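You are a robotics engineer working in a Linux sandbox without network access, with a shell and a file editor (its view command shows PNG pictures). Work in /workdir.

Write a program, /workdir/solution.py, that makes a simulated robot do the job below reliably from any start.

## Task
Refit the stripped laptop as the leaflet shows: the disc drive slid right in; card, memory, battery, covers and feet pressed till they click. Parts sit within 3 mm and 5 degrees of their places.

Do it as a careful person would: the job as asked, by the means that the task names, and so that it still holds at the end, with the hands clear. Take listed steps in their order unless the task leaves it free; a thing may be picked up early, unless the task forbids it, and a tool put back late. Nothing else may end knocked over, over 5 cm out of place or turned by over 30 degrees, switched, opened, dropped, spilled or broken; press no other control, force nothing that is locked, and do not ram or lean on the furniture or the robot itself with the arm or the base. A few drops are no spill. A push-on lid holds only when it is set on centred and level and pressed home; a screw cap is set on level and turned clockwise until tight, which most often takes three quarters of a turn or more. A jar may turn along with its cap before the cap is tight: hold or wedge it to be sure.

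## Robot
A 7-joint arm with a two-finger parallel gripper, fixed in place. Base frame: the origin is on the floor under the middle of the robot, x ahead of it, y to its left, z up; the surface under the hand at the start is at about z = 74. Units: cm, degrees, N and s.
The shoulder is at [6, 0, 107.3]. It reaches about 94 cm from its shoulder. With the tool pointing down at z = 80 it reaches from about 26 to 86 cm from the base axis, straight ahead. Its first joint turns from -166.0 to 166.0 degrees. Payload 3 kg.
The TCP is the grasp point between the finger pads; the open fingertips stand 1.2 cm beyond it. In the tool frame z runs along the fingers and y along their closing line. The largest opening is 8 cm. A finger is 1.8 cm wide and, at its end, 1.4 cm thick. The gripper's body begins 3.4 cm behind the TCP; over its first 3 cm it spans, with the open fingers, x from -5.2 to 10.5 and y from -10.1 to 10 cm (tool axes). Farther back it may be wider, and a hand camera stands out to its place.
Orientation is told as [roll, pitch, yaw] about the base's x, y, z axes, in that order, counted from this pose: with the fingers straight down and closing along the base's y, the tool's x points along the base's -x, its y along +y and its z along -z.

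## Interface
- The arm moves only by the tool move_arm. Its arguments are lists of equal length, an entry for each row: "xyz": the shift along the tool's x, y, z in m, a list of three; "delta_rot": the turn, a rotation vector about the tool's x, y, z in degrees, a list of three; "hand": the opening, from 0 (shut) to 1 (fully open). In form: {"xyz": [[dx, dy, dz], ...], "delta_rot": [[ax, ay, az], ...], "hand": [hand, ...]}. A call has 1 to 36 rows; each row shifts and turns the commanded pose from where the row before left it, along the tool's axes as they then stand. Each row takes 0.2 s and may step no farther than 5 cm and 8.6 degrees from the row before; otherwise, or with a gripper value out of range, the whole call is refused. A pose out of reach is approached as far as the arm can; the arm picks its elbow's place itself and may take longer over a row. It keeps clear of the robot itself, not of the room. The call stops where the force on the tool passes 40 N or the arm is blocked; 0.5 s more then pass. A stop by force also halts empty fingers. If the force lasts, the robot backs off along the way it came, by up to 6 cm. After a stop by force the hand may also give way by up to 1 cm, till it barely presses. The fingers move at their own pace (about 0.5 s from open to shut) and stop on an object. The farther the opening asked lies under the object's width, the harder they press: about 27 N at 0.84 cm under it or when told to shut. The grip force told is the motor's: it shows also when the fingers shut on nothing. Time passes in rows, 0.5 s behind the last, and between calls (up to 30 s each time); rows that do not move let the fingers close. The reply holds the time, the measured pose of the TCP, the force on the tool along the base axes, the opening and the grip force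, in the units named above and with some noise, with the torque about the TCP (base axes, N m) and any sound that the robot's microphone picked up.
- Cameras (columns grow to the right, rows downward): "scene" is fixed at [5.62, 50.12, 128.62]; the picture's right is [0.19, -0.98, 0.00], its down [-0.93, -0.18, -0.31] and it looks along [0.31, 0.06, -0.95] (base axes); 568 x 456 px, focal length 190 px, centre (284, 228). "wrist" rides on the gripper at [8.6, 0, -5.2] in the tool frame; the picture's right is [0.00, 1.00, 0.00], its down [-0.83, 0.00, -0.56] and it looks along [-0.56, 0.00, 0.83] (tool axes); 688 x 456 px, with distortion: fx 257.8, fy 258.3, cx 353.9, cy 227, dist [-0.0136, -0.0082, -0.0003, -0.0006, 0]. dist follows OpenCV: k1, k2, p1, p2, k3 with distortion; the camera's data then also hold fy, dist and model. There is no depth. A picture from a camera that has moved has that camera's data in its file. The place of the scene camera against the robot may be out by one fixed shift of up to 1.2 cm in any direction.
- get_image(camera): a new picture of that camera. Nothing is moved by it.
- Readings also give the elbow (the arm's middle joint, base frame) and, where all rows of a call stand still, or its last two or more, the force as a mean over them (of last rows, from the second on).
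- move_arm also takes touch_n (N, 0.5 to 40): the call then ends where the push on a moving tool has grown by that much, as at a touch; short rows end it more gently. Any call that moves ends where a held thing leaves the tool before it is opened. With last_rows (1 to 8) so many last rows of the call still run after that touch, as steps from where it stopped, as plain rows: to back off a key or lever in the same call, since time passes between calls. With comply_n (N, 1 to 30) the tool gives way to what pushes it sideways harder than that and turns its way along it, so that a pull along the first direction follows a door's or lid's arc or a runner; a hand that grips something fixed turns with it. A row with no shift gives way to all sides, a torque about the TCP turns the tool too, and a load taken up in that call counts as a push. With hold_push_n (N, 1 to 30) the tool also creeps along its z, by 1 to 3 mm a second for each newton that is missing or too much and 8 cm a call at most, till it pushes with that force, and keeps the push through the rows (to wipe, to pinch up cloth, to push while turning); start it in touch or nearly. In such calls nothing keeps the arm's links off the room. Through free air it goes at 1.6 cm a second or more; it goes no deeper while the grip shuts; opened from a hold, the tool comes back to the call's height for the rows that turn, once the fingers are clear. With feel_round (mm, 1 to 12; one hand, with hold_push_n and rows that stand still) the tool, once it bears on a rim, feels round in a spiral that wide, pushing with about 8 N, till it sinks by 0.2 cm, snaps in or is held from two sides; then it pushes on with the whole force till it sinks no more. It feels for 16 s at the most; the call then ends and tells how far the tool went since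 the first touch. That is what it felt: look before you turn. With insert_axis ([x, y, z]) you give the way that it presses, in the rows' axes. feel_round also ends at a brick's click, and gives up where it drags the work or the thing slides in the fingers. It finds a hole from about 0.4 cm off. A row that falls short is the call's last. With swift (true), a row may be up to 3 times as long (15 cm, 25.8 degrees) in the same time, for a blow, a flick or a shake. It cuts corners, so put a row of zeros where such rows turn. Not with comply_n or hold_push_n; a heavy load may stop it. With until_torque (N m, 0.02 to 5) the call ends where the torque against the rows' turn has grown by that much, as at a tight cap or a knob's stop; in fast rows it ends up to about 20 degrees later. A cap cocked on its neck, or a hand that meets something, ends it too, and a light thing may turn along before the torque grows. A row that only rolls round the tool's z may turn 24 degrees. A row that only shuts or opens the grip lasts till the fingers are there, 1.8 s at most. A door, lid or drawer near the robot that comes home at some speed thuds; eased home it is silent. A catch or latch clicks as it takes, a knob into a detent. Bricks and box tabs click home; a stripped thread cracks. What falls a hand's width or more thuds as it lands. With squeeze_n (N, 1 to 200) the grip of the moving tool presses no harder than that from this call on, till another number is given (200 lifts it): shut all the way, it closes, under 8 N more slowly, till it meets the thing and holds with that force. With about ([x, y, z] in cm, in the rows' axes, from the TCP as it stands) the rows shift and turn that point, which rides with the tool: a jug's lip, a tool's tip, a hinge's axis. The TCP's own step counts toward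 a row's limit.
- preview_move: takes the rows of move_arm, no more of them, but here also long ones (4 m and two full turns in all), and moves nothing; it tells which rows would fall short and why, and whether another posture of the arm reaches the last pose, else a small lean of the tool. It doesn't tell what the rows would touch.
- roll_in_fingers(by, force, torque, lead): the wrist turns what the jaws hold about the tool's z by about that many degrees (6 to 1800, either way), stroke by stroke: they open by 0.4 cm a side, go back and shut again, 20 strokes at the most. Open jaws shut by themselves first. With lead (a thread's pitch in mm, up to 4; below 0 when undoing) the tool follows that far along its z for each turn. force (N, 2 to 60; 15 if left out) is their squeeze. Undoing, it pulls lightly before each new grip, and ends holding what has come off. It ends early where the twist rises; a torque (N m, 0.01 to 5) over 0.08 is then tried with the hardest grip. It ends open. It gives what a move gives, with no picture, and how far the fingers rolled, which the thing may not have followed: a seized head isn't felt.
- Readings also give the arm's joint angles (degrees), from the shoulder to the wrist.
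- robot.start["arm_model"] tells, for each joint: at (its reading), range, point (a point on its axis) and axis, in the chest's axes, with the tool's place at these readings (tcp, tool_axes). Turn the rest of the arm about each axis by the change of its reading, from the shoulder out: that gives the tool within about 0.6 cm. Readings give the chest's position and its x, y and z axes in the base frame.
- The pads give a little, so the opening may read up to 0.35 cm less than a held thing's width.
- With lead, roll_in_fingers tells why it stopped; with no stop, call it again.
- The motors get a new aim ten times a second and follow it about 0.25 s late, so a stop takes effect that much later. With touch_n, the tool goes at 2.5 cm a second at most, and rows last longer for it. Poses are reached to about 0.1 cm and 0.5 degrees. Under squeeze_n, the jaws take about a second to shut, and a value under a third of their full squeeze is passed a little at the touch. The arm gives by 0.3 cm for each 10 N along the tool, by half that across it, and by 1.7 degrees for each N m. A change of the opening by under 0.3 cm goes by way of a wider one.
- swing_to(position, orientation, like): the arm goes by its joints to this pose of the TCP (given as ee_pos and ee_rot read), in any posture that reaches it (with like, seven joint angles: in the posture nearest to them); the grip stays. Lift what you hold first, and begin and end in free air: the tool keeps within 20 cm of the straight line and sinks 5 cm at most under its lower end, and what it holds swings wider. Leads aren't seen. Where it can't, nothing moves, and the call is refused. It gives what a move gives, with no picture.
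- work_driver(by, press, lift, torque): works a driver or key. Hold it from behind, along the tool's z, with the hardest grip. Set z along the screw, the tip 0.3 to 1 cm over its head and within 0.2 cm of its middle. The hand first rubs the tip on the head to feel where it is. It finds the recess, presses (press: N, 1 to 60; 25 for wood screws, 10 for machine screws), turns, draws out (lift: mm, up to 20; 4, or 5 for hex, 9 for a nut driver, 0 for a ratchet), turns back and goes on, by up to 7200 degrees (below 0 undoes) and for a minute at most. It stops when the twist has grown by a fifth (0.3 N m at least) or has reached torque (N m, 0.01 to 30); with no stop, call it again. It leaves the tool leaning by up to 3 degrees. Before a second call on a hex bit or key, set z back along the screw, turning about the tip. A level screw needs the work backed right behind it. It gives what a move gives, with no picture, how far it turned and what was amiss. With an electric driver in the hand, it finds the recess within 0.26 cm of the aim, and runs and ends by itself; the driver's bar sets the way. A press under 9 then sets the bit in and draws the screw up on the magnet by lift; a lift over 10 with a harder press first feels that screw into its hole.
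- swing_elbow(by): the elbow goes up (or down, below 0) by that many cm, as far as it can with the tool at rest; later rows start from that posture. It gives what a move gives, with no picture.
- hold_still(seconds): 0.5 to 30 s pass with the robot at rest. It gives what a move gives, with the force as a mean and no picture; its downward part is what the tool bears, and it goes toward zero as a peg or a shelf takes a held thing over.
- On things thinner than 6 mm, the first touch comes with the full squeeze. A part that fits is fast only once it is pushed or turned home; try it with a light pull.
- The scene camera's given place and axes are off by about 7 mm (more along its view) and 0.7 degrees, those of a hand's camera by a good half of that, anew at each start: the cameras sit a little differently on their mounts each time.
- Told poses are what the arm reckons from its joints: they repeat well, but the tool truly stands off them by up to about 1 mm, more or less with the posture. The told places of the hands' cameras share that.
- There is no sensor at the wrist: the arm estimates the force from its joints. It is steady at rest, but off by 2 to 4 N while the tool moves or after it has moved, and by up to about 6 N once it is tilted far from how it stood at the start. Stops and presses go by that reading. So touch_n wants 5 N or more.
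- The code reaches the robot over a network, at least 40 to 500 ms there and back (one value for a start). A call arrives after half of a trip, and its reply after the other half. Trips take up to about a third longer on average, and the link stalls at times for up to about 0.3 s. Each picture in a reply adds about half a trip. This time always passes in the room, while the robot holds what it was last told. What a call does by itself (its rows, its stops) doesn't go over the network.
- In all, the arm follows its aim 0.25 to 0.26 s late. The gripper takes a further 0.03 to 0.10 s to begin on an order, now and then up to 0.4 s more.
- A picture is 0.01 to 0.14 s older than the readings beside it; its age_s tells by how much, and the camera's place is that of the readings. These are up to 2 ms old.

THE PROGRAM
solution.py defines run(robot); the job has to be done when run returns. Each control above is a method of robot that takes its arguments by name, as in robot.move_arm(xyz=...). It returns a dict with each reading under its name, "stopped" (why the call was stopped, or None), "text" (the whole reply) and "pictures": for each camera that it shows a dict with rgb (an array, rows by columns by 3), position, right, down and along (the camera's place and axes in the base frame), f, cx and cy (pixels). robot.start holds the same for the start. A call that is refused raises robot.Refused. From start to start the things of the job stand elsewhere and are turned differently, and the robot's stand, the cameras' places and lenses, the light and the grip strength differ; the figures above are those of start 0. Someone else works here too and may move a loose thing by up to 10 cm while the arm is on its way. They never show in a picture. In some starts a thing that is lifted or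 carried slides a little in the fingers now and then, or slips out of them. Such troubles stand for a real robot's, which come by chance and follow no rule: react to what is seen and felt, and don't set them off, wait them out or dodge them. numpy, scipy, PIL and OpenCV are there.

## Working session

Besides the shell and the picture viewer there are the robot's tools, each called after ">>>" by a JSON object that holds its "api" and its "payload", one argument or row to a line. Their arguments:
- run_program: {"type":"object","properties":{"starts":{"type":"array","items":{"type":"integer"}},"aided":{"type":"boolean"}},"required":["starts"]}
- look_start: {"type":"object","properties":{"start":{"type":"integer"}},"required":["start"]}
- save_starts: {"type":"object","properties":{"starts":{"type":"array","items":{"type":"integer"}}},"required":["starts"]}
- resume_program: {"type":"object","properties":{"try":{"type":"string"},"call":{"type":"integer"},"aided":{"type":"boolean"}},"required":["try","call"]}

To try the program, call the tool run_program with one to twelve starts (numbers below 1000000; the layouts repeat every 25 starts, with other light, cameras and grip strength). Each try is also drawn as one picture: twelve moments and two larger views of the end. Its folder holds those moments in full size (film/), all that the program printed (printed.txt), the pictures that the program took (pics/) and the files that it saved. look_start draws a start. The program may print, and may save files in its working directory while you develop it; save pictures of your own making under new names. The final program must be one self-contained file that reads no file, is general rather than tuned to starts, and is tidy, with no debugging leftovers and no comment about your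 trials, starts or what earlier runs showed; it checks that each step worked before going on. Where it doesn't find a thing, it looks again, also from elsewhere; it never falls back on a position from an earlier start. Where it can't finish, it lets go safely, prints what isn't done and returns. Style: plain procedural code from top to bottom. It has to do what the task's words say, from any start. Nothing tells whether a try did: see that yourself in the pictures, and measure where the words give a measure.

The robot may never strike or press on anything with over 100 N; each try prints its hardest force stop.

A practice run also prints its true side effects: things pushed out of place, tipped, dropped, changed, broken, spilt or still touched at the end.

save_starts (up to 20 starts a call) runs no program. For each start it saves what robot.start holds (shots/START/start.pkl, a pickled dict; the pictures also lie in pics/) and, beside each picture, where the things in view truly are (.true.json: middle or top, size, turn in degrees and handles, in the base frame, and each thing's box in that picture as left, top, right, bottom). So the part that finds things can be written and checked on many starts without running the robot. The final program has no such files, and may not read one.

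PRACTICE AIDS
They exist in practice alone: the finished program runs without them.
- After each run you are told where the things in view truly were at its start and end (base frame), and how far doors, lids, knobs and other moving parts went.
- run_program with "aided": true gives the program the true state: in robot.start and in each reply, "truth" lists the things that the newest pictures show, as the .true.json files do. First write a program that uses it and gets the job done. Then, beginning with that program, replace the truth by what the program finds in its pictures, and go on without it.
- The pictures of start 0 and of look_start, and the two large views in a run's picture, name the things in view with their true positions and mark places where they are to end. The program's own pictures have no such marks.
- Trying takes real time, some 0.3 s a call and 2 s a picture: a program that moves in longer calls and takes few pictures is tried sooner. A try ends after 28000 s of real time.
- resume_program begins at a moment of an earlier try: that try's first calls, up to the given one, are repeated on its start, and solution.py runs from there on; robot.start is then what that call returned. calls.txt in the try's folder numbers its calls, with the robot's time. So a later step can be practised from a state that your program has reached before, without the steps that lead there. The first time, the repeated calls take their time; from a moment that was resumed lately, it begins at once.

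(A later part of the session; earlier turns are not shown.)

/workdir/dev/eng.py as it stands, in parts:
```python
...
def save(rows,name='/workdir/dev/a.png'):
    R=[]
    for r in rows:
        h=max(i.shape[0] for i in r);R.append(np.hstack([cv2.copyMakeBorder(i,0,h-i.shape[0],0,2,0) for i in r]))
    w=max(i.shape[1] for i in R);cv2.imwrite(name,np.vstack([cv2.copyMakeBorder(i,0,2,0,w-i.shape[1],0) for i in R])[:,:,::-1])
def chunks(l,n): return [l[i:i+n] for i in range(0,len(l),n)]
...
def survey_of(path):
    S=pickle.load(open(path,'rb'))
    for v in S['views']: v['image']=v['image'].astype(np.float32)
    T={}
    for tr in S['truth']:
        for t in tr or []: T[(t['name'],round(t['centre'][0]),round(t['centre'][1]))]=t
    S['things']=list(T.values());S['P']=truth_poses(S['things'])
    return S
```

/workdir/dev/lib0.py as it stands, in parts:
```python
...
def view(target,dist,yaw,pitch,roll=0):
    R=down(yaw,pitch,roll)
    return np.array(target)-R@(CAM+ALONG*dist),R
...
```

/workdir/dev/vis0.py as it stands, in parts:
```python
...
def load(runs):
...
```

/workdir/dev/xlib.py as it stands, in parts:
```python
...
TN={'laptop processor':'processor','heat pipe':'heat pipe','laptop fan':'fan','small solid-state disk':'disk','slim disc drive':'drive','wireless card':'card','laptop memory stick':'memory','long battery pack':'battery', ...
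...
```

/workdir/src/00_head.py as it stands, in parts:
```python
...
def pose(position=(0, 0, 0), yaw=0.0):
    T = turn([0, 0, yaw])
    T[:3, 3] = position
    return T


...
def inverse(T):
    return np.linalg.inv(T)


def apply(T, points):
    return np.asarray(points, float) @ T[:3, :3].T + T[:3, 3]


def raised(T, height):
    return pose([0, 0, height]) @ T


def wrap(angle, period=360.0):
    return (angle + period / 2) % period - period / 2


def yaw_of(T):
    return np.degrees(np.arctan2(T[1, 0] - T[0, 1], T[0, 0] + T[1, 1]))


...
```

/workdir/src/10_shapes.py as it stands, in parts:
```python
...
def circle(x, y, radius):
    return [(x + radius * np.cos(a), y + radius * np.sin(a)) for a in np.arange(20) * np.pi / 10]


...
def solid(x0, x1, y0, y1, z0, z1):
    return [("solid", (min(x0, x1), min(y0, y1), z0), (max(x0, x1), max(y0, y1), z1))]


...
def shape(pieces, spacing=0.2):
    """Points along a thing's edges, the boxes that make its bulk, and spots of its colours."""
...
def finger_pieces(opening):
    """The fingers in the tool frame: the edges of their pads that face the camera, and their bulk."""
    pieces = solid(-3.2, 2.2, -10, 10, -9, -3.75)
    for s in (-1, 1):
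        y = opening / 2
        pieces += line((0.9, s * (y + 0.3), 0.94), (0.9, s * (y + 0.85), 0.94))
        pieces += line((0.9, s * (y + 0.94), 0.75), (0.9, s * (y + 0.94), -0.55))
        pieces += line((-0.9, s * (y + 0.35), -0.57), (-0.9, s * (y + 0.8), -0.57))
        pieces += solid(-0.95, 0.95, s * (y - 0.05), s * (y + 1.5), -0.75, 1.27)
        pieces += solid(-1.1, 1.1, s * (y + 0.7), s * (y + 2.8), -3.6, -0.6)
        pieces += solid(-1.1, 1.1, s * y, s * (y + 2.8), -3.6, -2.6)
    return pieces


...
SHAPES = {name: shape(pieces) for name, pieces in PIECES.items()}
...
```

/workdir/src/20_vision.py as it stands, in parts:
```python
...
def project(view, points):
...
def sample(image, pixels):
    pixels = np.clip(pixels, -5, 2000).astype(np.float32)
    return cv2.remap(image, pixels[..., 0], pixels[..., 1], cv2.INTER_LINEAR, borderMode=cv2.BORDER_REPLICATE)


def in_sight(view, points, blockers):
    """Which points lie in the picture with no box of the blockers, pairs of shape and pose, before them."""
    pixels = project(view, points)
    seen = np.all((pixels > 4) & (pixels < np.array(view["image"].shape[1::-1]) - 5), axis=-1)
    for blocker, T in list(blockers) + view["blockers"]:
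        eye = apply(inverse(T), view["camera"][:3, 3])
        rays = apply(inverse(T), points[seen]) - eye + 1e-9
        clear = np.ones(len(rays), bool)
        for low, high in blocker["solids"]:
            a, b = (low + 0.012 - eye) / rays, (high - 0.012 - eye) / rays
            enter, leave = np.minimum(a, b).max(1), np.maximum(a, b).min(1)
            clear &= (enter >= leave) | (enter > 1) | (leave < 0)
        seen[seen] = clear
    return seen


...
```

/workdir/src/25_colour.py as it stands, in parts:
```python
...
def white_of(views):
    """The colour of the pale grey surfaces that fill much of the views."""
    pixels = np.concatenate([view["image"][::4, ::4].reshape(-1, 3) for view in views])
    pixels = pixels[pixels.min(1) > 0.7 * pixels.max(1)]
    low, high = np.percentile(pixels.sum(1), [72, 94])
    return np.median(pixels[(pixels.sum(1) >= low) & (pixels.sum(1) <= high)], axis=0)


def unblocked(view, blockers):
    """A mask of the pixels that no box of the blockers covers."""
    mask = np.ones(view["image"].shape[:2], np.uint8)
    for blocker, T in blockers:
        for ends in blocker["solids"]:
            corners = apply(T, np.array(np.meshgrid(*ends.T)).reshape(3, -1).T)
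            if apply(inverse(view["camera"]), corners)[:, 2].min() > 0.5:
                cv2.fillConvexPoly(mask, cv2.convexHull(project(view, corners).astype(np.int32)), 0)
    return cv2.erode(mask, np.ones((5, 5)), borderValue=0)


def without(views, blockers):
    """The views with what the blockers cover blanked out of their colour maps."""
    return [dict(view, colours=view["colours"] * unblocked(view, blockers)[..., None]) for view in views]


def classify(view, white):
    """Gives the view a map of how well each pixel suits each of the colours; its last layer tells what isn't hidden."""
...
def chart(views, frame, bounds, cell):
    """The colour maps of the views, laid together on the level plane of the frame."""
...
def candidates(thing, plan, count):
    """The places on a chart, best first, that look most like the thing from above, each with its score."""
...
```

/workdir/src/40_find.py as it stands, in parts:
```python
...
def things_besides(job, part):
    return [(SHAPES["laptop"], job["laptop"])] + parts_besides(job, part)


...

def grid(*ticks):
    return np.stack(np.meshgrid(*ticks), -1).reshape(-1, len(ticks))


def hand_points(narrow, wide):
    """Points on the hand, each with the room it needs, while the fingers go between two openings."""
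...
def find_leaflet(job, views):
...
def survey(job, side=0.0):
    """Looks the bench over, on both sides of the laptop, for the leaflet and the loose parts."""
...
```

```bash
cd /workdir && cat dev/e5.py dev/e7.py; tail -c 5000 runs/009_start21/printed.txt
```

```text
TIP=1.23
STEPS=[('processor',0,(0,0,.02),0,3.5,(0.8,1.2,1.96),0,0),('fan',0,(0,-.7,.55),90,4.8,(11.4,.4,1.7),0,0),('heat pipe',0,(.5,0,.6),0,3.55,(.8,1.2,1.7),0,0),
('card',0,(0,0,.02),90,2.7,(6.3,-.3,2.2),0,.3),('memory',0,(0,0,.02),90,3,(.6,-7,2.3),0,.3),('memory',1,(0,0,.02),90,3,(5.2,-7,2.3),0,.3),('disk',0,(0,0,.5),0,5.4,(11.6,-7,2.06),0,0),
('vented cover',0,(0,0,.3),0,1.25,(6.6,1.2,2.97),0,1.1),('plain cover',0,(0,0,.3),0,1.25,(6.6,-7,2.97),0,1.1),('battery',0,(0,0,1),0,4.7,(0,9.02,1.38),0,1.9),('foot',0,(0,0,.7),90,2.4,(13.5,8.8,2.72),0,1.6),('foot',1,(0,0,.7),180,1.4,(-13.5,8.8,2.72),0,1.6)]
def settle(job,target,tol=.025):
    for _ in range(4):
        e=gap(job['tool'],target)
        if length(e[:3])<tol*1.5 and length(e[3:])<.2:break
        move(job,moved(job['aim'],e*.8))
def run(robot):
    job,P=setup(robot);L=job['laptop'];done=[]
    for k,(n,i,g,gy,w,seat,drop,top) in enumerate(STEPS):
        print('==',n);th=SHAPES[n];T=P[n][i];rel=hand_at(np.add(g,[0,0,TIP]),gy)
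        travel0(job,raised(T@rel,4));move(job,opening=min(8,w+1.5),rest=2)
        v=keep(look(job),f'{k}a');T,s=fit(th,T,[v],[.3,.3,.05,.2,.2,3] if n!='battery' else [.3,.3,.1,2,2,3])
        move(job,raised(T@rel,1.5));move(job,T@rel,step=.5,touch_n=6);settle(job,T@rel);move(job,opening=0,rest=2);say(job,'grip')
        held=inverse(job['tool'])@T;move(job,raised(job['aim'],4),step=1.5)
        D=L@pose(seat);travel0(job,raised(D@inverse(held),3));Lv=L
        for h in(3,1.0):
            v=keep(look(job),f'{k}b{h}');T,s=fit(th,v['tool']@held,[v],[.2,.05,.1,1,2,1],axes=v['tool'][:3,:3]);e=gap(held,inverse(v['tool'])@T);held=inverse(v['tool'])@T
            Lv,s2=fit(SHAPES['laptop'],Lv,[v],[.2,.2,.05,.05,.05,.5],[(th,T)]+done);print(' held',e,'%.2f'%s,'lap',gap(L,Lv),'%.2f'%s2)
            D=Lv@pose(seat);G=raised(D@inverse(held),1.0);move(job,moved(job['aim'],gap(job['tool'],G)),step=1);settle(job,G)
        move(job,raised(job['aim'],-1.2),step=.15,rest=2);say(job,'down');print(' left',gap(D,job['tool']@held))
        move(job,raised(job['aim'],max(0,job['tool'][2,3]-job['aim'][2,3]-.05)))
        move(job,opening=w+.35,rest=3);say(job,'open');move(job,raised(job['aim'],3.5),step=1)
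        v=keep(look(job),f'{k}c');T,s=fit(th,D,[v],[.2,.2,.2,3,3,2],done+[(SHAPES['laptop'],Lv)]);print(' sits',gap(D,T),'%.2f'%s)
        if top:
            G=D@hand_at([0,0,top+TIP],gy);move(job,raised(G,1),opening=0,rest=2)
            for d in(.15,.3,.5,.75,1.):
                c=job['clicks'];move(job,raised(G,-d),step=.2,rest=2)
                if job['clicks']>c:break
            say(job,'press');move(job,raised(G,4))
        done.append((th,D))
    travel0(job,L@hand_at([0,2,20],90,20));keep(look(job),'end')
TIP=1.23
def settle(job,target,tol=.025):
    for _ in range(4):
        e=gap(job['tool'],target)
        if length(e[:3])<tol*1.5 and length(e[3:])<.2:break
        move(job,moved(job['aim'],e*.8))
def run(robot):
    job,P=setup(robot);L=job['laptop'];th=SHAPES['drive'];T=P['drive'][0];cnt=[0];pickle.dump(L,open('L.pkl','wb'))
    def see(T,free=False):
        v=keep(look(job),f'd{cnt[0]}');cnt[0]+=1
        T2,s=max((fit(th,T@pose([dx,0,dz],a),[v],[.5,.5,.5,5,5,5] if free else [.5,.5,.05,.3,.3,5],[(SHAPES['laptop'],L)],reaches=(12,10,8,5,3,2,1.5)) for a in(0,-8,8) for dx in(0,-.6) for dz in((0,-1) if free else(0,))),key=lambda r:r[1])
        R=inverse(L)@T2;print(' drive',cnt[0]-1,gap(np.eye(4),R),'s %.2f'%s);return T2
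    rel=hand_at([-6.38,-7.33,.03+TIP],90)
    travel0(job,raised(T@rel,5));T=see(T);move(job,raised(T@rel,1.8),opening=2.5);T=see(T);settle(job,raised(T@rel,1.8))
    move(job,raised(job['aim'],-1.8),step=.4,touch_n=6);say(job,'down');move(job,opening=0,rest=3);say(job,'grip');T=see(T);held=inverse(job['tool'])@T;A=job['aim']
    for h in(.7,2):
        move(job,raised(A,h),step=.3,rest=3);say(job,'lift');see(job['tool']@held,True)
    robot.hold_still(seconds=8);see(job['tool']@held,True)
    move(job,A,step=.3,rest=2);say(job,'back');T=see(job['tool']@held);held=inverse(job['tool'])@T
    for x,y in((-28.1,-3.6),(-24.2,-3.6)):
        G=L@pose([x,y,0])@inverse(held);G[2,3]=A[2,3];move(job,G,step=.4,rest=2);say(job,'moved');T=see(job['tool']@held,True)
    move(job,opening=2.5,rest=2);move(job,raised(job['aim'],5));T=see(T)
    for k,(p,y,pi) in enumerate((([-18,-9,6],45,-25),([-18,2,6],-20,-25),([-18,-8,6],90,-25))):
        travel0(job,L@hand_at(p,y,pi));T=see(T)
    rel=hand_at([-4,-.5,1.27+TIP],0)
    G=T@rel;travel0(job,raised(G,4));move(job,raised(G,.4),opening=8);move(job,raised(G,-.2),step=.2,rest=2);say(job,'press')
    for x in(-23.8,-23.4,-23,-22.5,-21.5):
        move(job,raised(L@pose([x,-3.6,1.5])@rel,-.2),step=.2,rest=2);say(job,'drag');T=see(job['tool']@inverse(rel))
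    move(job,raised(job['aim'],4))
    G=T@hand_at([-6.7-.9-.6,0,.25+TIP],0);move(job,raised(G,4),opening=1.5);move(job,G,touch_n=6,step=.5)
    for x in(-27,-24,-20,-18.6,-18.3,-18.1,-17.9):
        move(job,L@hand_at([x,-3.6,1.75+TIP],0),step=.5,rest=2,touch_n=8);say(job,'push')
    move(job,L@hand_at([-19,-3.6,1.75+TIP],0),L@hand_at([-19,-3.6,8],0));v=keep(look(job),'end');print(gap(L,fit(SHAPES['laptop'],L,[v],[.5,.5,.05,.05,.05,2])[0]));see(L@pose([-10.6,-3.6,1.5]))
 -0.79] 0.22
down [ 5.24 -6.9   3.97] e [ 0.14  0.02  0.61 -0.05 -0.04 -0.18] F [ 0.6 -0.4 15.1] w 2.89 29.7 []
 left [ 0.13 -0.05  0.42  0.07 -0.04 -0.39]
open [ 5.29 -6.99  4.01] e [ 0.05 -0.03  0.09 -0.04  0.26 -0.18] F [-0.6  0.8 -2. ] w 3.4 0.0 []
 sits [-0.12 -0.06  0.21  0.75  0.66 -1.55] 0.52
press [ 5.18 -6.61  4.44] e [0. 0. 0. 0. 0. 0.] F [ 1.3 -4.9 10.7] w 0.0 0.1 [('stopped in row 3', 'the force on the tool passed its limit at 42 N (the readings are from after the stop); the')]
== disk
grip [38.19 -2.64  2.95] e [ 0.03  0.02 -0.04 -0.09  0.    0.09] F [ 0.3 -0.1 -2.2] w 5.29 29.8 []
 held [-0.06  0.01 -0.01  0.37 -0.08  0.02] 0.74 lap [ 0.07  0.05 -0.02  0.01  0.01 -0.22] 0.19
 held [-0.   -0.01 -0.06  0.17  0.08 -0.04] 0.71 lap [ 0.1  -0.14 -0.02  0.01  0.   -0.12] 0.31
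down [11.76 -6.87  4.72] e [0. 0. 0. 0. 0. 0.] F [0.6 0.4 2.2] w 5.29 29.9 [('stopped in row 6', 'the force on the tool passed its limit at 43 N (the readings are from after the stop); the')]
 left [ 0.05 -0.08  1.08 -0.21  0.31 -0.04]
open [11.76 -6.86  4.6 ] e [ 0.01  0.   -0.12  0.1  -0.1  -0.  ] F [ 1.  -1.8  0.9] w 5.78 0.0 []
 sits [ 0.05 -0.08  0.   -0.47 -1.81  1.09] 0.27
== vented cover
grip [-28.4    6.13   2.88] e [ 0.03 -0.02 -0.01  0.15  0.05 -0.02] F [ 0.5  1.1 -1.8] w 1.32 30.2 []
 held [ 0.07 -0.   -0.02  0.22  0.2   0.36] 0.48 lap [ 0.08 -0.01  0.03 -0.01 -0.   -0.17] 0.19
 held [ 0.01  0.02  0.02  0.16 -0.34 -0.16] 0.38 lap [ 0.09 -0.    0.01 -0.01 -0.   -0.2 ] 0.23
down [6.67 1.25 5.38] e [ 0.1   0.    1.25 -0.11 -0.38 -0.14] F [ 0.1 -6.2 33.9] w 1.32 30.3 []
 left [ 0.03 -0.    0.86  0.06 -0.06 -0.21]
open [6.68 1.12 5.38] e [-0.03 -0.01  0.05 -0.11  0.02 -0.03] F [0.1 0.6 0.8] w 1.62 0.1 []
 sits [ 0.19 -0.05 -0.17 -1.19 -2.56  0.14] 0.41
press [6.61 1.47 6.21] e [0. 0. 0. 0. 0. 0.] F [1.4 0.7 2.7] w 0.0 0.2 [('stopped in row 8', 'the force on the tool passed its limit at 46 N (the readings are from after the stop); the')]
== plain cover
grip [30.44 13.14  2.94] e [-0.05 -0.02  0.04 -0.05  0.08 -0.04] F [ 0.1  0.8 -0.8] w 1.32 29.8 []
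 held [ 0.02 -0.03 -0.01  0.38  0.17  0.08] 0.80 lap [-0.07 -0.11 -0.02 -0.    0.    0.41] 0.31
 held [-0.   -0.01  0.    0.15 -0.15  0.01] 0.98 lap [ 0.02 -0.12 -0.04  0.    0.    0.29] 0.27
down [ 6.71 -6.74  5.33] e [ 0.23  0.05  1.25 -0.01 -0.19  0.06] F [-2.  -2.6 36.6] w 1.35 29.9 []
 left [ 0.24  0.01  0.79  0.15 -0.39  0.01]
open [ 6.77 -6.93  5.43] e [ 0.04 -0.01  0.15  0.09  0.01  0.06] F [-0.2  0.1  2. ] w 1.62 0.1 []
 sits [ 0.13  0.01  0.02 -1.2  -0.02  0.15] 0.31
press [ 6.65 -6.6   6.17] e [0. 0. 0. 0. 0. 0.] F [-2.8 -2.7  4.9] w 0.0 0.0 [('stopped in row 8', 'the force on the tool passed its limit at 45 N (the readings are from after the stop); the')]
== battery
grip [-49.09  -7.5    2.3 ] e [-0.   -0.02  0.03 -0.03 -0.13  0.06] F [ 0.4 -1.8 -1.5] w 4.67 29.6 []
 held [ 0.13  0.01 -0.07 -0.13  0.24 -0.01] 0.73 lap [-0.    0.1   0.01  0.    0.01  0.41] 0.28
 held [-0.08 -0.01 -0.17  0.34 -0.24  0.17] 0.63 lap [-0.06  0.13 -0.    0.    0.    0.36] 0.17
down [-0.15  9.22  5.06] e [0. 0. 0. 0. 0. 0.] F [-1.7  0.2 -2.7] w 4.67 30.0 [('stopped in row 3', 'the force on the tool passed its limit at 43 N (the readings are from after the stop); the')]
 left [ 0.24 -0.03  1.72  0.1  -0.48 -0.06]
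open [-0.19  9.29  5.01] e [ 0.07  0.04 -0.05  0.   -0.2  -0.  ] F [-0.4 -0.9  0. ] w 5.1 0.1 []
 sits [-0.2   0.08  0.08  1.38 -1.35 -0.22] 0.39
press [-0.16  9.35  6.32] e [0. 0. 0. 0. 0. 0.] F [ 0.9 -0.8 -0.3] w 0.05 1.5 [('stopped in row 10', 'the force on the tool passed its limit at 46 N (the readings are from after the stop); the')]
== foot
grip [ 45.88 -10.39   1.92] e [-0.   -0.01  0.03  0.03  0.    0.  ] F [ 0.7 -0.8 -0.1] w 2.32 30.0 []
 held [-0.03  0.01  0.    0.18  2.93 -0.07] 0.70 lap [-0.12  0.    0.   -0.   -0.    0.01] 0.17
 held [ 0.01  0.01 -0.    0.03  0.31  0.03] 0.77 lap [-0.24 -0.02 -0.   -0.01 -0.    0.42] 0.18
down [13.42  8.62  5.08] e [ 0.04 -0.01  0.63 -0.03 -0.19  0.08] F [-0.6 -1.1 13.2] w 2.32 29.9 []
 left [ 0.11  0.03  0.42  0.21 -0.09 -0.06]
open [13.37  8.51  5.06] e [-0.07  0.04  0.03 -0.13  0.01  0.08] F [-0.1  0.6 -0.9] w 2.73 0.0 []
 sits [ 0.03  0.05  0.27  1.07  0.42 -0.5 ] 0.64
press [13.48  8.9   5.91] e [ 0.25 -0.03  1.37 -0.08 -0.62 -0.21] F [ 2.1 -2.4 29.9] w 0.0 22.3 []
== foot
grip [27.88  4.29  2.21] e [-0.    0.02  0.    0.21  0.15 -0.2 ] F [1.1 0.8 1.8] w 1.32 30.4 []
 held [0.07 0.04 0.05 0.1  3.42 0.38] 0.86 lap [0.05 0.05 0.03 0.01 0.01 0.23] 0.22
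 held [ 0.05  0.01 -0.02 -0.07  0.51  0.05] 0.77 lap [0.06 0.19 0.04 0.01 0.   0.38] 0.15
down [-13.71   8.82   5.23] e [ 0.08 -0.01  0.75 -0.01 -0.32 -0.03] F [ 0.6 -2.7 15.4] w 1.32 29.5 []
 left [ 0.05  0.02  0.53  0.07 -0.25 -0.15]
open [-13.66   8.71   5.23] e [-0.03 -0.06  0.05 -0.02 -0.13  0.08] F [-0.7  0.7 -0.2] w 1.73 0.1 []
 sits [-0.09 -0.05  0.19  0.19  0.18 -0.66] 0.53
press [-13.87   9.03   5.92] e [ 0.25  0.12  1.33  0.3  -0.53  0.03] F [ 1.7 -1.6 26.9] w 0.0 22.4 []
```

```bash
cd /workdir && cat > /tmp/ft.py <<'EOF'
exec(open('/workdir/dev/eng.py').read())
rows=[]
for r in ('25','42','44'):
    S=survey_of(f'runs/012_start{r}/survey.pkl');job=S['job'];V=S['views'];L=job['laptop']
    w=white_of(V[:4]+V[6:7]);[classify(v,w) for v in V]
    for t in S['things']:
        if 'foot' in t['name']: print(r,apply(inverse(L),t['centre']),t['size'],t['tilt'],wrap(t['yaw']-yaw_of(L),180))
    print([(t['name'],apply(inverse(L),t['centre']).round()) for t in S['things'] if t['name'] not in TN])
    job['parts']=[{"name": n, "seat": pose(), "pose": T, "fitted": False, "tried": []} for n in S['P'] if n not in('laptop','foot') for T in S['P'][n]]
    find_leaflet(job,V)
    U=without(V,things_besides(job,None)+[(SHAPES['leaflet'],job['leaflet'])])
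    plan=chart(U,raised(L,1.0),(-66, 56, -24, 42),.3)
    im=(np.stack([plan['layers'][...,8],plan['layers'][...,8],plan['layers'][...,-1]*.4],-1)*255).astype(np.uint8)
    im=cv2.resize(im,None,fx=2,fy=2)
    for s,T in candidates(SHAPES['foot'],plan,8):
        p=apply(inverse(L),T[:3,3]);cv2.circle(im,(int((p[0]+66)/.15),int((p[1]+24)/.15)),16,(255,0,0),1);print('   %.2f'%s,p)
    for T in S['P']['foot']:
        p=apply(inverse(L),T[:3,3]);cv2.circle(im,(int((p[0]+66)/.15),int((p[1]+24)/.15)),20,(0,255,0),1)
    rows.append([im[::-1]])
save(rows)
EOF
python3 /tmp/ft.py
```

```text
25 [20.25 33.58  0.79] [2.4, 1.4, 1.6] 0 44.035768272772884
25 [ 41.42 -17.95   0.71] [2.4, 1.4, 1.6] 90 -18.964231727227144
[('leaflet', array([-6., 36., 13.])), ('cooler fan', array([-62.,   7.,   1.])), ('coin cell', array([-63., -13.,   1.])), ('processor cooler', array([-71.,   7.,   2.])), ('thumb nut', array([-68., -13.,   1.])), ('storage stick', array([-72.,  -8.,   1.])), ('long heat sink', array([-72.,  -2.,   1.])), ('thumb nut', array([-73., -13.,   1.]))]
   0.68 [20.1 33.9  0.2]
   0.67 [ 41.4 -17.7   0.2]
   0.64 [19.2 31.2  0.2]
   0.63 [45.9 41.7  0.2]
   0.57 [48.3 17.4  0.2]
   0.56 [16.8 41.4  0.2]
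   0.55 [-59.4 -15.6   0.2]
   0.50 [17.1 38.7  0.2]
42 [  6.95 -15.08   0.74] [2.4, 1.4, 1.6] 0 -10.813454199873888
42 [ 6.84 18.72  0.74] [2.4, 1.4, 1.6] 0 -50.8134541998739
[('leaflet', array([ 4., 37., 13.])), ('cooler fan', array([-62.,   7.,   1.])), ('coin cell', array([-62., -13.,   1.])), ('processor cooler', array([-71.,   7.,   2.])), ('thumb nut', array([-68., -13.,   1.])), ('storage stick', array([-71.,  -8.,   1.])), ('long heat sink', array([-71.,  -2.,   1.]))]
   0.72 [13.5 25.8  0.2]
   0.70 [-4.2 24.3  0.2]
   0.70 [46.5 17.1  0.2]
   0.69 [-7.5 24.   0.2]
   0.69 [15.9 26.1  0.2]
   0.67 [45.9 39.9  0.2]
   0.67 [-14.7  30.3   0.2]
   0.64 [18.6 30.9  0.2]
44 [45.98  9.67  0.85] [2.4, 1.4, 1.6] 0 51.67428144587245
44 [21.91  4.57  1.15] [2.4, 1.4, 1.6] 0 -61.32571855412755
[('leaflet', array([-0., 37., 13.])), ('cooler fan', array([-62.,   7.,   1.])), ('coin cell', array([-63., -13.,   2.])), ('thumb nut', array([-68., -13.,   1.]))]
   0.73 [-65.1   9.6   0.2]
   0.71 [-37.2  41.4   0.2]
   0.69 [15.3 25.5  0.2]
   0.67 [-9.3 32.1  0.2]
   0.66 [-16.8  26.7   0.2]
   0.65 [45.6 10.2  0.2]
   0.65 [-21.   33.6   0.2]
   0.64 [-61.8  12.9   0.2]
```

View /workdir/dev/a.png

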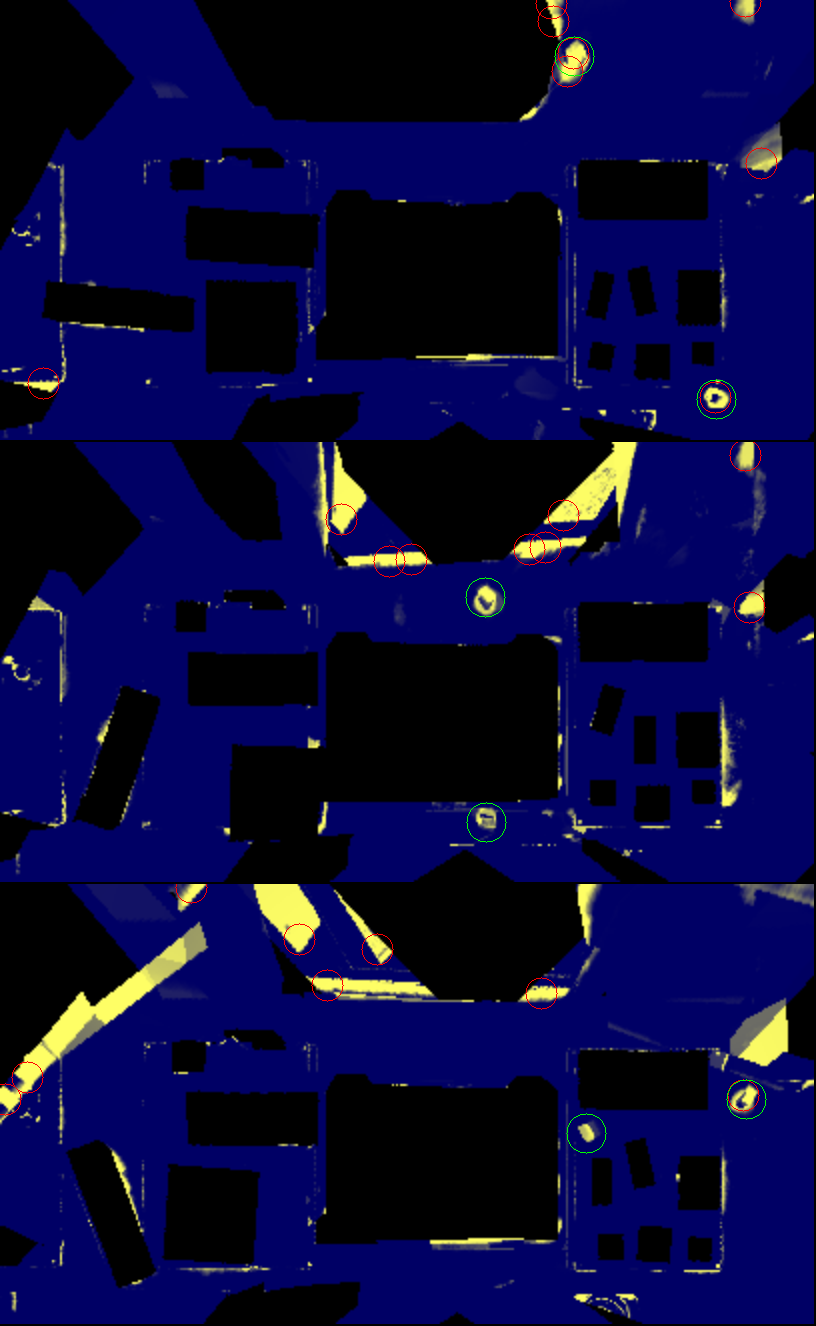

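```bash
cd /workdir && python3 - <<'EOF'
import re
s=open('src/10_shapes.py').read()
s=s.replace("pieces = solid(-3.2, 2.2, -10, 10, -9, -3.75)","pieces = solid(-3.2, 2.2, -10, 10, -6, -3.6)")
open('src/10_shapes.py','w').write(s)
EOF
cat > /tmp/mk.py <<'EOF'
exec(open('/workdir/dev/eng.py').read())
rows=[]
for r in ('25','42','44'):
    S=survey_of(f'runs/012_start{r}/survey.pkl');job=S['job'];V=S['views'];L=job['laptop'];row=[]
    print(job['mount'])
    for k in (6,4):
        v=V[k];m=unblocked(v,[(shape(finger_pieces(8)),v['tool'])]);im=v['image'].astype(np.uint8).copy()
        e=cv2.morphologyEx(m,cv2.MORPH_GRADIENT,np.ones((2,2)));im[e>0]=(255,0,0);row.append(im[::-1,::-1][:220])
    rows.append(row)
save(rows)
EOF
python3 /tmp/mk.py
```

```text
[[-0.   -0.82 -0.57  8.02]
 [ 1.    0.   -0.    0.1 ]
 [ 0.   -0.57  0.82 -4.97]
 [ 0.    0.    0.    1.  ]]
[[-0.01 -0.83 -0.56  8.05]
 [ 1.   -0.01  0.   -0.19]
 [-0.01 -0.56  0.83 -4.73]
 [ 0.    0.    0.    1.  ]]
[[ 0.01 -0.82 -0.57  8.64]
 [ 1.    0.01  0.   -0.43]
 [ 0.   -0.57  0.82 -5.52]
 [ 0.    0.    0.    1.  ]]
```

View /workdir/dev/a.png

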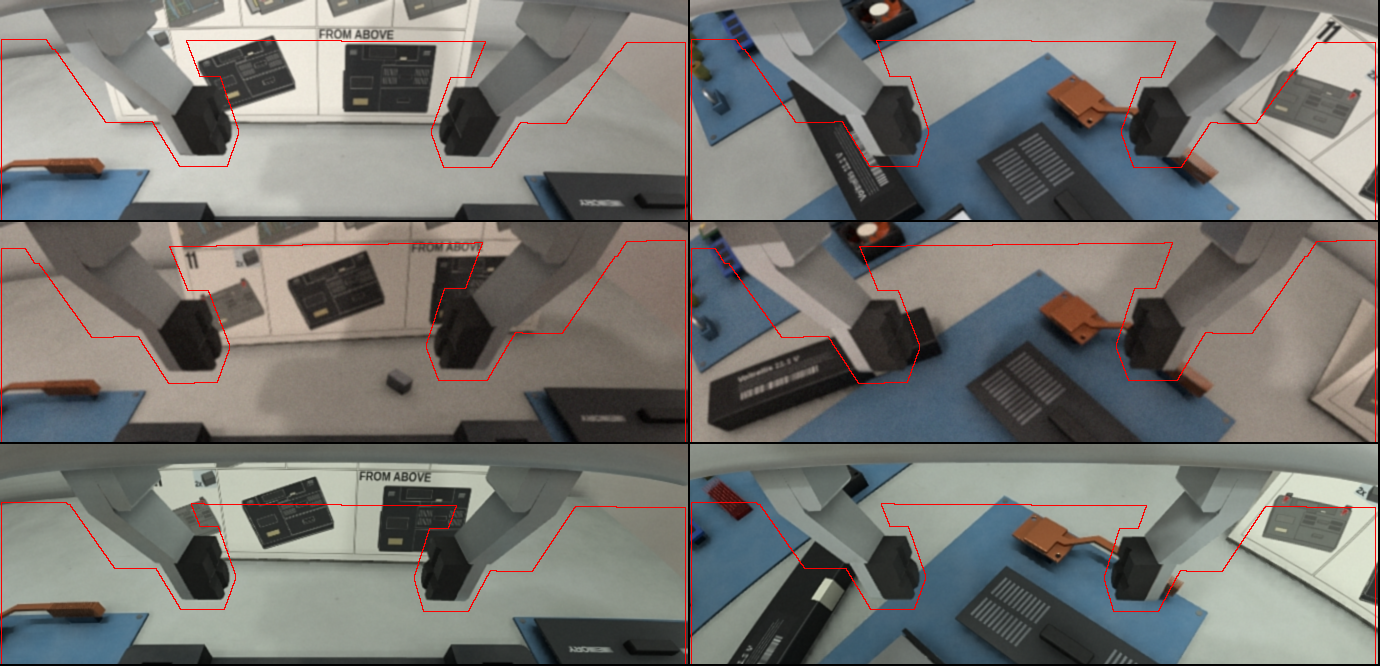

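```bash
cd /workdir && sed -i 's/solid(-3.2, 2.2, -10, 10, -6, -3.6)/solid(-3.2, 2.2, -10, 10, -6, -3.9)/' src/10_shapes.py && python3 - <<'EOF'
s=open('/workdir/dev/eng.py').read()
s=s.replace("    for v in S['views']: v['image']=v['image'].astype(np.float32)\n","    for v in S['views']: v['image']=v['image'].astype(np.float32);v['blockers']=[(shape(finger_pieces(8),.1),v['tool'])]\n")
open('/workdir/dev/eng.py','w').write(s)
EOF
python3 /tmp/ft.py | grep -v leaflet
```

```text
25 [20.25 33.58  0.79] [2.4, 1.4, 1.6] 0 44.035768272772884
25 [ 41.42 -17.95   0.71] [2.4, 1.4, 1.6] 90 -18.964231727227144
   0.68 [20.1 33.9  0.2]
   0.67 [ 41.4 -17.7   0.2]
   0.64 [19.2 31.2  0.2]
   0.56 [16.8 41.4  0.2]
   0.55 [-59.4 -15.6   0.2]
   0.50 [45.3 39.9  0.2]
   0.50 [17.1 38.7  0.2]
   0.44 [  5.7 -12.    0.2]
42 [  6.95 -15.08   0.74] [2.4, 1.4, 1.6] 0 -10.813454199873888
42 [ 6.84 18.72  0.74] [2.4, 1.4, 1.6] 0 -50.8134541998739
   0.72 [13.5 25.8  0.2]
   0.70 [-5.4 24.3  0.2]
   0.70 [46.5 17.1  0.2]
   0.69 [15.9 26.1  0.2]
   0.67 [-7.8 24.   0.2]
   0.67 [45.9 39.9  0.2]
   0.67 [-14.7  30.3   0.2]
   0.64 [18.6 30.9  0.2]
44 [45.98  9.67  0.85] [2.4, 1.4, 1.6] 0 51.67428144587245
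44 [21.91  4.57  1.15] [2.4, 1.4, 1.6] 0 -61.32571855412755
   0.70 [-11.1  26.4   0.2]
   0.69 [45.6 10.2  0.2]
   0.69 [-13.5  26.7   0.2]
   0.69 [-7.8 26.4  0.2]
   0.68 [-17.1  26.7   0.2]
   0.67 [-9.3 32.1  0.2]
   0.67 [-5.4 26.1  0.2]
   0.67 [16.2 25.5  0.2]
```

View /workdir/dev/a.png

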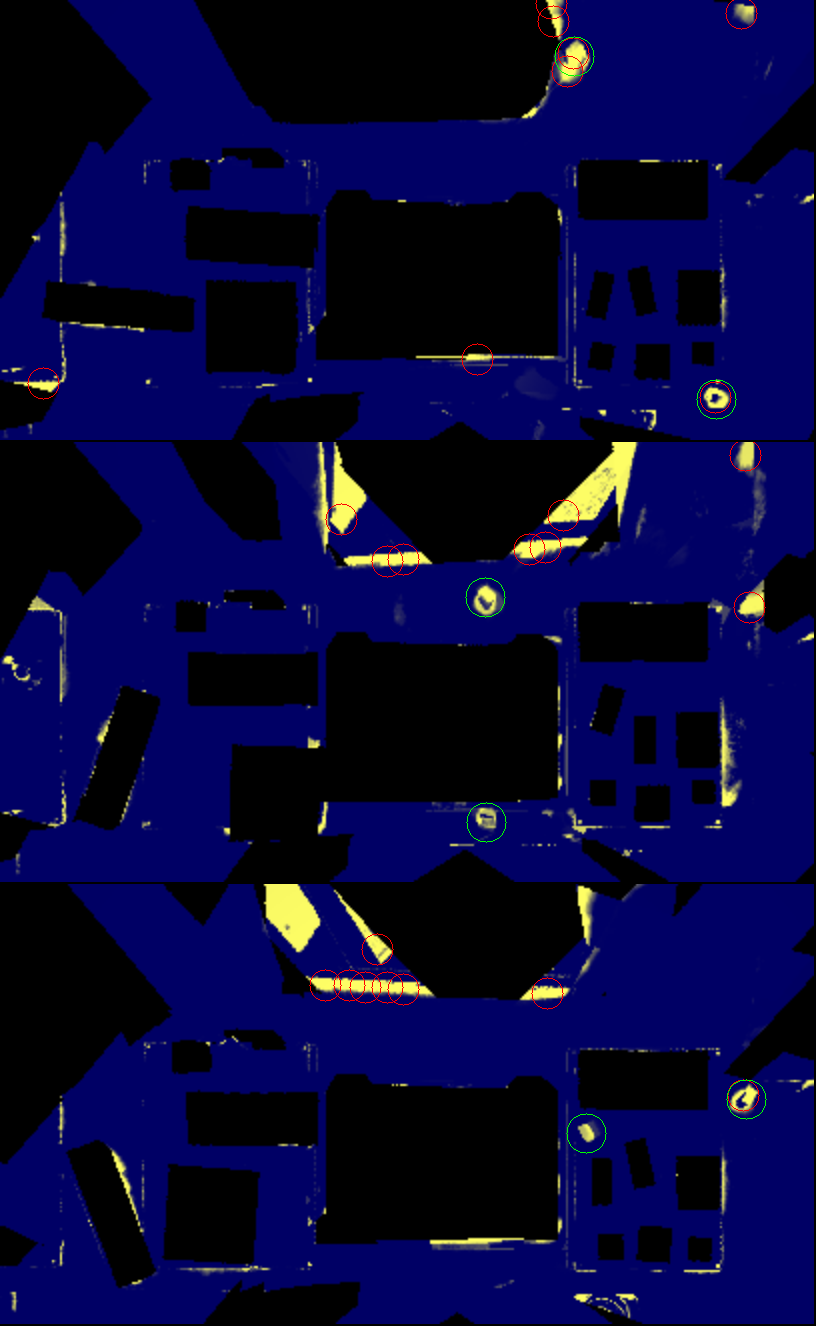

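```bash
cd /workdir && python3 - <<'EOF'
s=open('src/25_colour.py').read()
s=s.replace("""        for ends in blocker["solids"]:
            corners = apply(T, np.array(np.meshgrid(*ends.T)).reshape(3, -1).T)
            if apply(inverse(view["camera"]), corners)[:, 2].min() > 0.5:
                cv2.fillConvexPoly(mask, cv2.convexHull(project(view, corners).astype(np.int32)), 0)
""","""        for low, high in blocker["solids"]:
            points = apply(T, grid(*[np.linspace(a, b, 2 + int((b - a) / 3)) for a, b in zip(low, high)]))
            points = points[apply(inverse(view["camera"]), points)[:, 2] > 0.5]
            if len(points):
                cv2.fillConvexPoly(mask, cv2.convexHull(project(view, points).astype(np.int32)), 0)
""")
open('src/25_colour.py','w').write(s)
s=open('src/40_find.py').read()
g='''def grid(*ticks):
    return np.stack(np.meshgrid(*ticks), -1).reshape(-1, len(ticks))


'''
s=s.replace(g,'');open('src/40_find.py','w').write(s)
s=open('src/00_head.py').read();open('src/00_head.py','w').write(s+g)
EOF
python3 /tmp/ft.py | grep -v leaflet
```

```text
25 [20.25 33.58  0.79] [2.4, 1.4, 1.6] 0 44.035768272772884
25 [ 41.42 -17.95   0.71] [2.4, 1.4, 1.6] 90 -18.964231727227144
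   0.68 [20.1 33.9  0.2]
   0.67 [ 41.4 -17.7   0.2]
   0.64 [19.2 31.2  0.2]
   0.56 [16.8 41.4  0.2]
   0.55 [-59.4 -15.6   0.2]
   0.50 [45.3 39.9  0.2]
   0.50 [17.1 38.7  0.2]
   0.39 [21.9 32.1  0.2]
42 [  6.95 -15.08   0.74] [2.4, 1.4, 1.6] 0 -10.813454199873888
42 [ 6.84 18.72  0.74] [2.4, 1.4, 1.6] 0 -50.8134541998739
   0.70 [46.5 17.1  0.2]
   0.67 [45.9 39.9  0.2]
   0.65 [27.3 37.8  0.2]
   0.63 [ 43.2 -11.1   0.2]
   0.63 [ 6.3 18.3  0.2]
   0.60 [27.  35.4  0.2]
   0.58 [28.2 40.8  0.2]
   0.57 [-17.7  31.8   0.2]
44 [45.98  9.67  0.85] [2.4, 1.4, 1.6] 0 51.67428144587245
44 [21.91  4.57  1.15] [2.4, 1.4, 1.6] 0 -61.32571855412755
   0.69 [45.6 10.2  0.2]
   0.57 [21.6 39.6  0.2]
   0.51 [22.2  4.8  0.2]
   0.50 [21.6 36.3  0.2]
   0.41 [55.8 11.4  0.2]
   0.39 [-48.   -1.2   0.2]
   0.39 [ 27.9 -21.    0.2]
   0.37 [43.2  8.7  0.2]
```

View /workdir/dev/a.png

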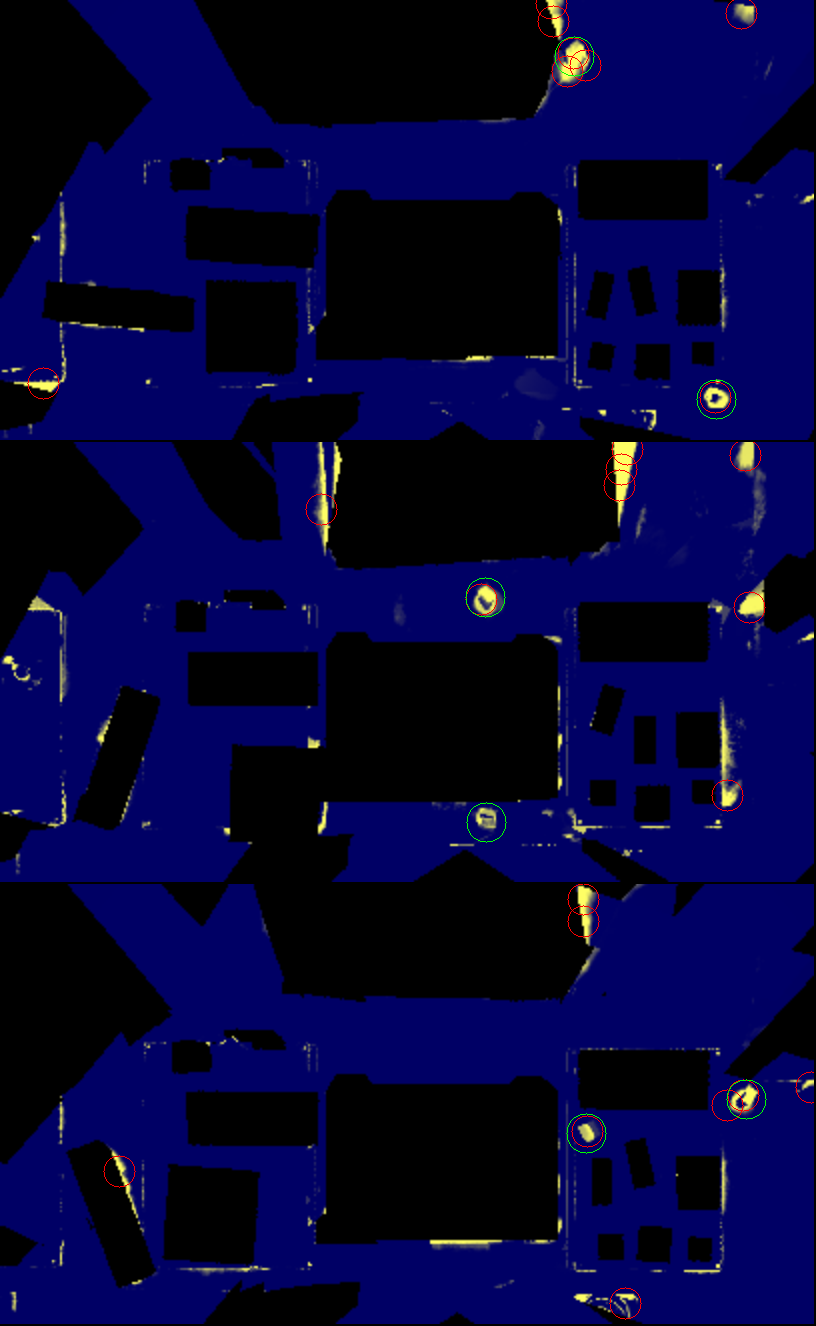

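```bash
cd /workdir && df -h . | tail -1; du -sh runs; ls runs/009_start21 runs/009_start21/pics | head -30; head -12 runs/009_start21/calls.txt | cut -c1-200; head -c 4200 runs/009_start21/printed.txt; python3 -c "
import pickle;s=pickle.load(open('shots/3/start.pkl','rb'));print(s['arm_model']['range'])"
```

```text
/dev/vda        252G  1.9G   80G   3% /
382M	runs
runs/009_start21:
calls.txt
film
film.png
pics
printed.txt
solution.py
w_0a.pkl
w_0b1.0.pkl
w_0b3.pkl
w_0c.pkl
w_10a.pkl
w_10b1.0.pkl
w_10b3.pkl
w_10c.pkl
w_11a.pkl
w_11b1.0.pkl
w_11b3.pkl
w_11c.pkl
w_1a.pkl
w_1b1.0.pkl
w_1b3.pkl
w_1c.pkl
w_2a.pkl
w_2b1.0.pkl
w_2b3.pkl
w_2c.pkl
w_3a.pkl
w_3b1.0.pkl
w_3b3.pkl
1 1.9 s swing_to
2 2.9 s move_arm
3 3.1 s get_image
4 6.2 s swing_to
5 7.2 s move_arm
6 7.4 s get_image
7 12.3 s swing_to
8 13.2 s move_arm
9 13.4 s get_image
10 16.3 s swing_to
11 17.3 s move_arm
12 17.5 s get_image
mount0 [-0.07  0.05  0.47  0.    0.    0.  ]
mount [-0.1   0.13  0.48  0.28  0.14  0.24] laptop [-0.01 -0.07  0.01 -0.01  0.03 -0.21]
== processor
no swing 1 1
grip [ 23.48 -12.33   2.57] e [-0.02 -0.07  0.03 -0.26  0.04  0.16] F [-0.2 -0.3  0.7] w 3.4 29.7 []
no swing 1 1
 held [-0.06 -0.03 -0.02 -0.15 -0.33 -0.  ] 0.26 lap [-0.01 -0.09 -0.    0.   -0.   -0.06] 0.11
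 held [-0.06 -0.   -0.01  0.08 -0.32 -0.14] 0.33 lap [ 0.02 -0.09  0.01 -0.   -0.   -0.09] 0.14
down [14.54 -7.78  2.46] e [-0.06 -0.05  0.14  0.19 -0.12 -0.49] F [ 8.8 -5.2  6.6] w 3.4 29.5 []
 left [ -9.09 -13.86  -0.72  -7.81   2.85  -5.46]
open [14.53 -7.79  2.42] e [-0.07 -0.04  0.01  0.28 -0.23 -0.87] F [ 3.5 -2.4 -2.3] w 3.89 1.8 []
 sits [0. 0. 0. 0. 0. 0.] 0.00
== fan
grip [ 31.52 -12.74   2.98] e [ 0.    0.03 -0.05  0.08 -0.09  0.09] F [ 0.3 -1.4 -0. ] w 4.7 30.2 []
 held [ 0.02 -0.01 -0.01  0.15  1.67 -0.45] 0.74 lap [ 0.01  0.01 -0.02 -0.02  0.    0.06] 0.19
 held [ 0.07  0.01 -0.14  0.01 -0.8   0.2 ] 0.53 lap [ 0.01  0.   -0.   -0.05  0.01  0.04] 0.16
down [11.45 -0.16  4.65] e [0. 0. 0. 0. 0. 0.] F [-0.2 -2.4  5.1] w 4.7 30.2 [('stopped in row 4', 'the force on the tool passed its limit at 44 N (the readings are from after the stop); the')]
 left [ 0.09 -0.04  1.35 -0.11 -0.25  0.07]
open [11.46 -0.06  4.56] e [ 0.1  -0.01 -0.09  0.   -0.    0.1 ] F [ 0.9 -0.9  1.3] w 5.18 0.0 []
 sits [ 0.06  0.03  0.02 -0.21  1.28 -0.04] 0.43
== heat pipe
no swing 2 2
grip [-36.21  14.47   3.18] e [-0.1  -0.01  0.14  0.22 -0.03  0.15] F [0.1 0.3 0.6] w 3.54 29.9 []
 held [ 0.04 -0.02 -0.07  0.6  -0.04 -0.32] 0.52 lap [ 0.01 -0.04  0.01  0.    0.   -0.18] 0.20
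 held [-0.09  0.01  0.04 -0.3   0.17 -0.68] 0.56 lap [ 0.04 -0.08 -0.03  0.01 -0.   -0.29] 0.20
down [1.27 1.21 4.48] e [0. 0. 0. 0. 0. 0.] F [ 0.2 -0.2 -0.7] w 3.54 29.6 [('stopped in row 6', 'the force on the tool passed its limit at 40 N (the readings are from after the stop); the')]
 left [ 0.02  0.03  1.01 -0.17 -0.02 -0.07]
open [1.26 1.21 4.45] e [ 0.    0.01 -0.03  0.    0.    0.  ] F [0.6 1.1 0.3] w 3.94 0.0 []
 sits [ 0.1   0.04  0.08  0.43 -0.1   0.21] 0.30
== card
grip [ 39.   -12.05   2.55] e [-0.    0.01  0.01 -0.1   0.07 -0.07] F [-1.6  0.1 -0.2] w 2.59 29.7 []
 held [ 0.03  0.01 -0.09  0.9   0.3  -0.01] 0.94 lap [-0.04  0.01  0.04  0.   -0.    0.09] 0.22
 held [ 0.03 -0.   -0.02  0.19  0.2   0.12] 0.93 lap [ 0.01  0.07  0.    0.01 -0.01  0.15] 0.18
down [ 6.22 -0.29  4.42] e [0. 0. 0. 0. 0. 0.] F [-2.  -5.  12.5] w 2.59 29.7 [('stopped in row 7', 'the force on the tool passed its limit at 43 N (the readings are from after the stop); the')]
 left [-0.06  0.01  1.06 -0.79  0.31 -0.08]
open [ 6.23 -0.16  4.44] e [ 0.13 -0.01  0.02 -0.   -0.1  -0.  ] F [-0.  -1.1  0.8] w 3.08 0.0 []
 sits [-0.02  0.01  0.08 -0.05 -1.36 -0.17] 0.27
press [ 6.24 -0.22  4.44] e [0. 0. 0. 0. 0. 0.] F [-0.8  0.3 -0.7] w 0.0 0.0 [('stopped in row 8', 'the force on the tool passed its limit at 45 N (the readings are from after the stop); the')]
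== memory
grip [23.55 -3.31  2.56] e [0.01 0.05 0.01 0.07 0.12 0.31] F [ 1.2 -0.1 -0.6] w 2.89 29.9 []
 held [-0.02  0.06 -0.01 -0.37 -0.52 -0.11] 0.74 lap [-0.04  0.01  0.04  0.   -0.01  0.29] 0.24
 held [ 0.    0.   -0.   -0.27  0.04 -0.01] 0.74 lap [-0.07 -0.03  0.07  0.01 -0.03  0.15] 0.24
down [ 0.67 -7.01  3.93] e [ 0.11  0.04  0.48 -0.12  0.15 -0.05] F [ 1.8 -1.5 15.4] w 2.89 30.1 []
 left [ 0.09 -0.02  0.29 -0.06  0.01  0.  ]
open [ 0.71 -7.16  3.9 ] e [-0.04 -0.    0.02 -0.12  0.25  0.05] F [ 1.6 -1.3  1.3] w 3.4 0.0 []
 sits [-0.2  -0.03  0.22 -0.48  2.2  -0.7 ] 0.54
press [ 0.55 -6.73  4.42] e [0. 0. 0. 0. 0. 0.] F [ 0.4 -0.2  7.1] w 0.0 0.1 [('stopped in row 7', 'the force on the tool passed its limit at 44 N (the readings are from after the stop); the')]
== memory
grip [30.83 -2.81  2.51] e [ 0.02 -0.01 -0.04 -0.03  0.16  0.03] F [ 0.   1.  -0.6] w 2.89 30.0 []
 held [-0.04  0.02 -0.01 -0.35  0.12  0.12] 0.74 lap [ 0.05 -0.03  0.04  0.01  0.01 -0.47] 0.29
 held [-0.02  0.    0.01 -0.34 -0.23  0.08] 0.74 lap [ 0.09 -0.09  0.02  0.02 -0.02 -0.79] 0.22
down [ 5.24 -6.9   3.97] e [ 0.14  0.02  0.61 -0.05 -0.04 -0.18] F [ 0.6 -0.4 15.1] w 2.89 29.7 []
 left [ 0.13 -0.05[[-164.0, 164.0], [-99.0, 99.0], [-164.0, 164.0], [6.0, 174.0], [-164.0, 164.0], [-33.0, 179.0], [-209.0, 119.0]]
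```

```bash
cd /workdir && cat > /tmp/b.py <<'EOF'
exec(open('/workdir/dev/eng.py').read())
S=survey_of('runs/012_start44/survey.pkl');job=S['job'];V=S['views'];L=job['laptop']
rows=[]
for k,z in ((1,1.7),(2,1.7),(1,2.2),(2,2.2)):
    x,y=np.meshgrid(np.arange(2,17,1/45),np.arange(5.5,-3.5,-1/45));P=apply(L,np.stack([x,y,0*x+z],-1))
    im=(255*(sample(V[k]['image'],project(V[k],P))/255)**.6).astype(np.uint8)
    for gx in range(2,17): cv2.putText(im,str(gx),((gx-2)*45,12),0,.35,(255,255,0));im[::6,(gx-2)*45]=255
    for gy in range(-3,6): cv2.putText(im,str(gy),(0,int((5.5-gy)*45)),0,.35,(255,255,0));im[int((5.5-gy)*45),::6]=255
    rows.append(im)
save(chunks(rows,2))
EOF
python3 /tmp/b.py
```

```text
(no output)
```

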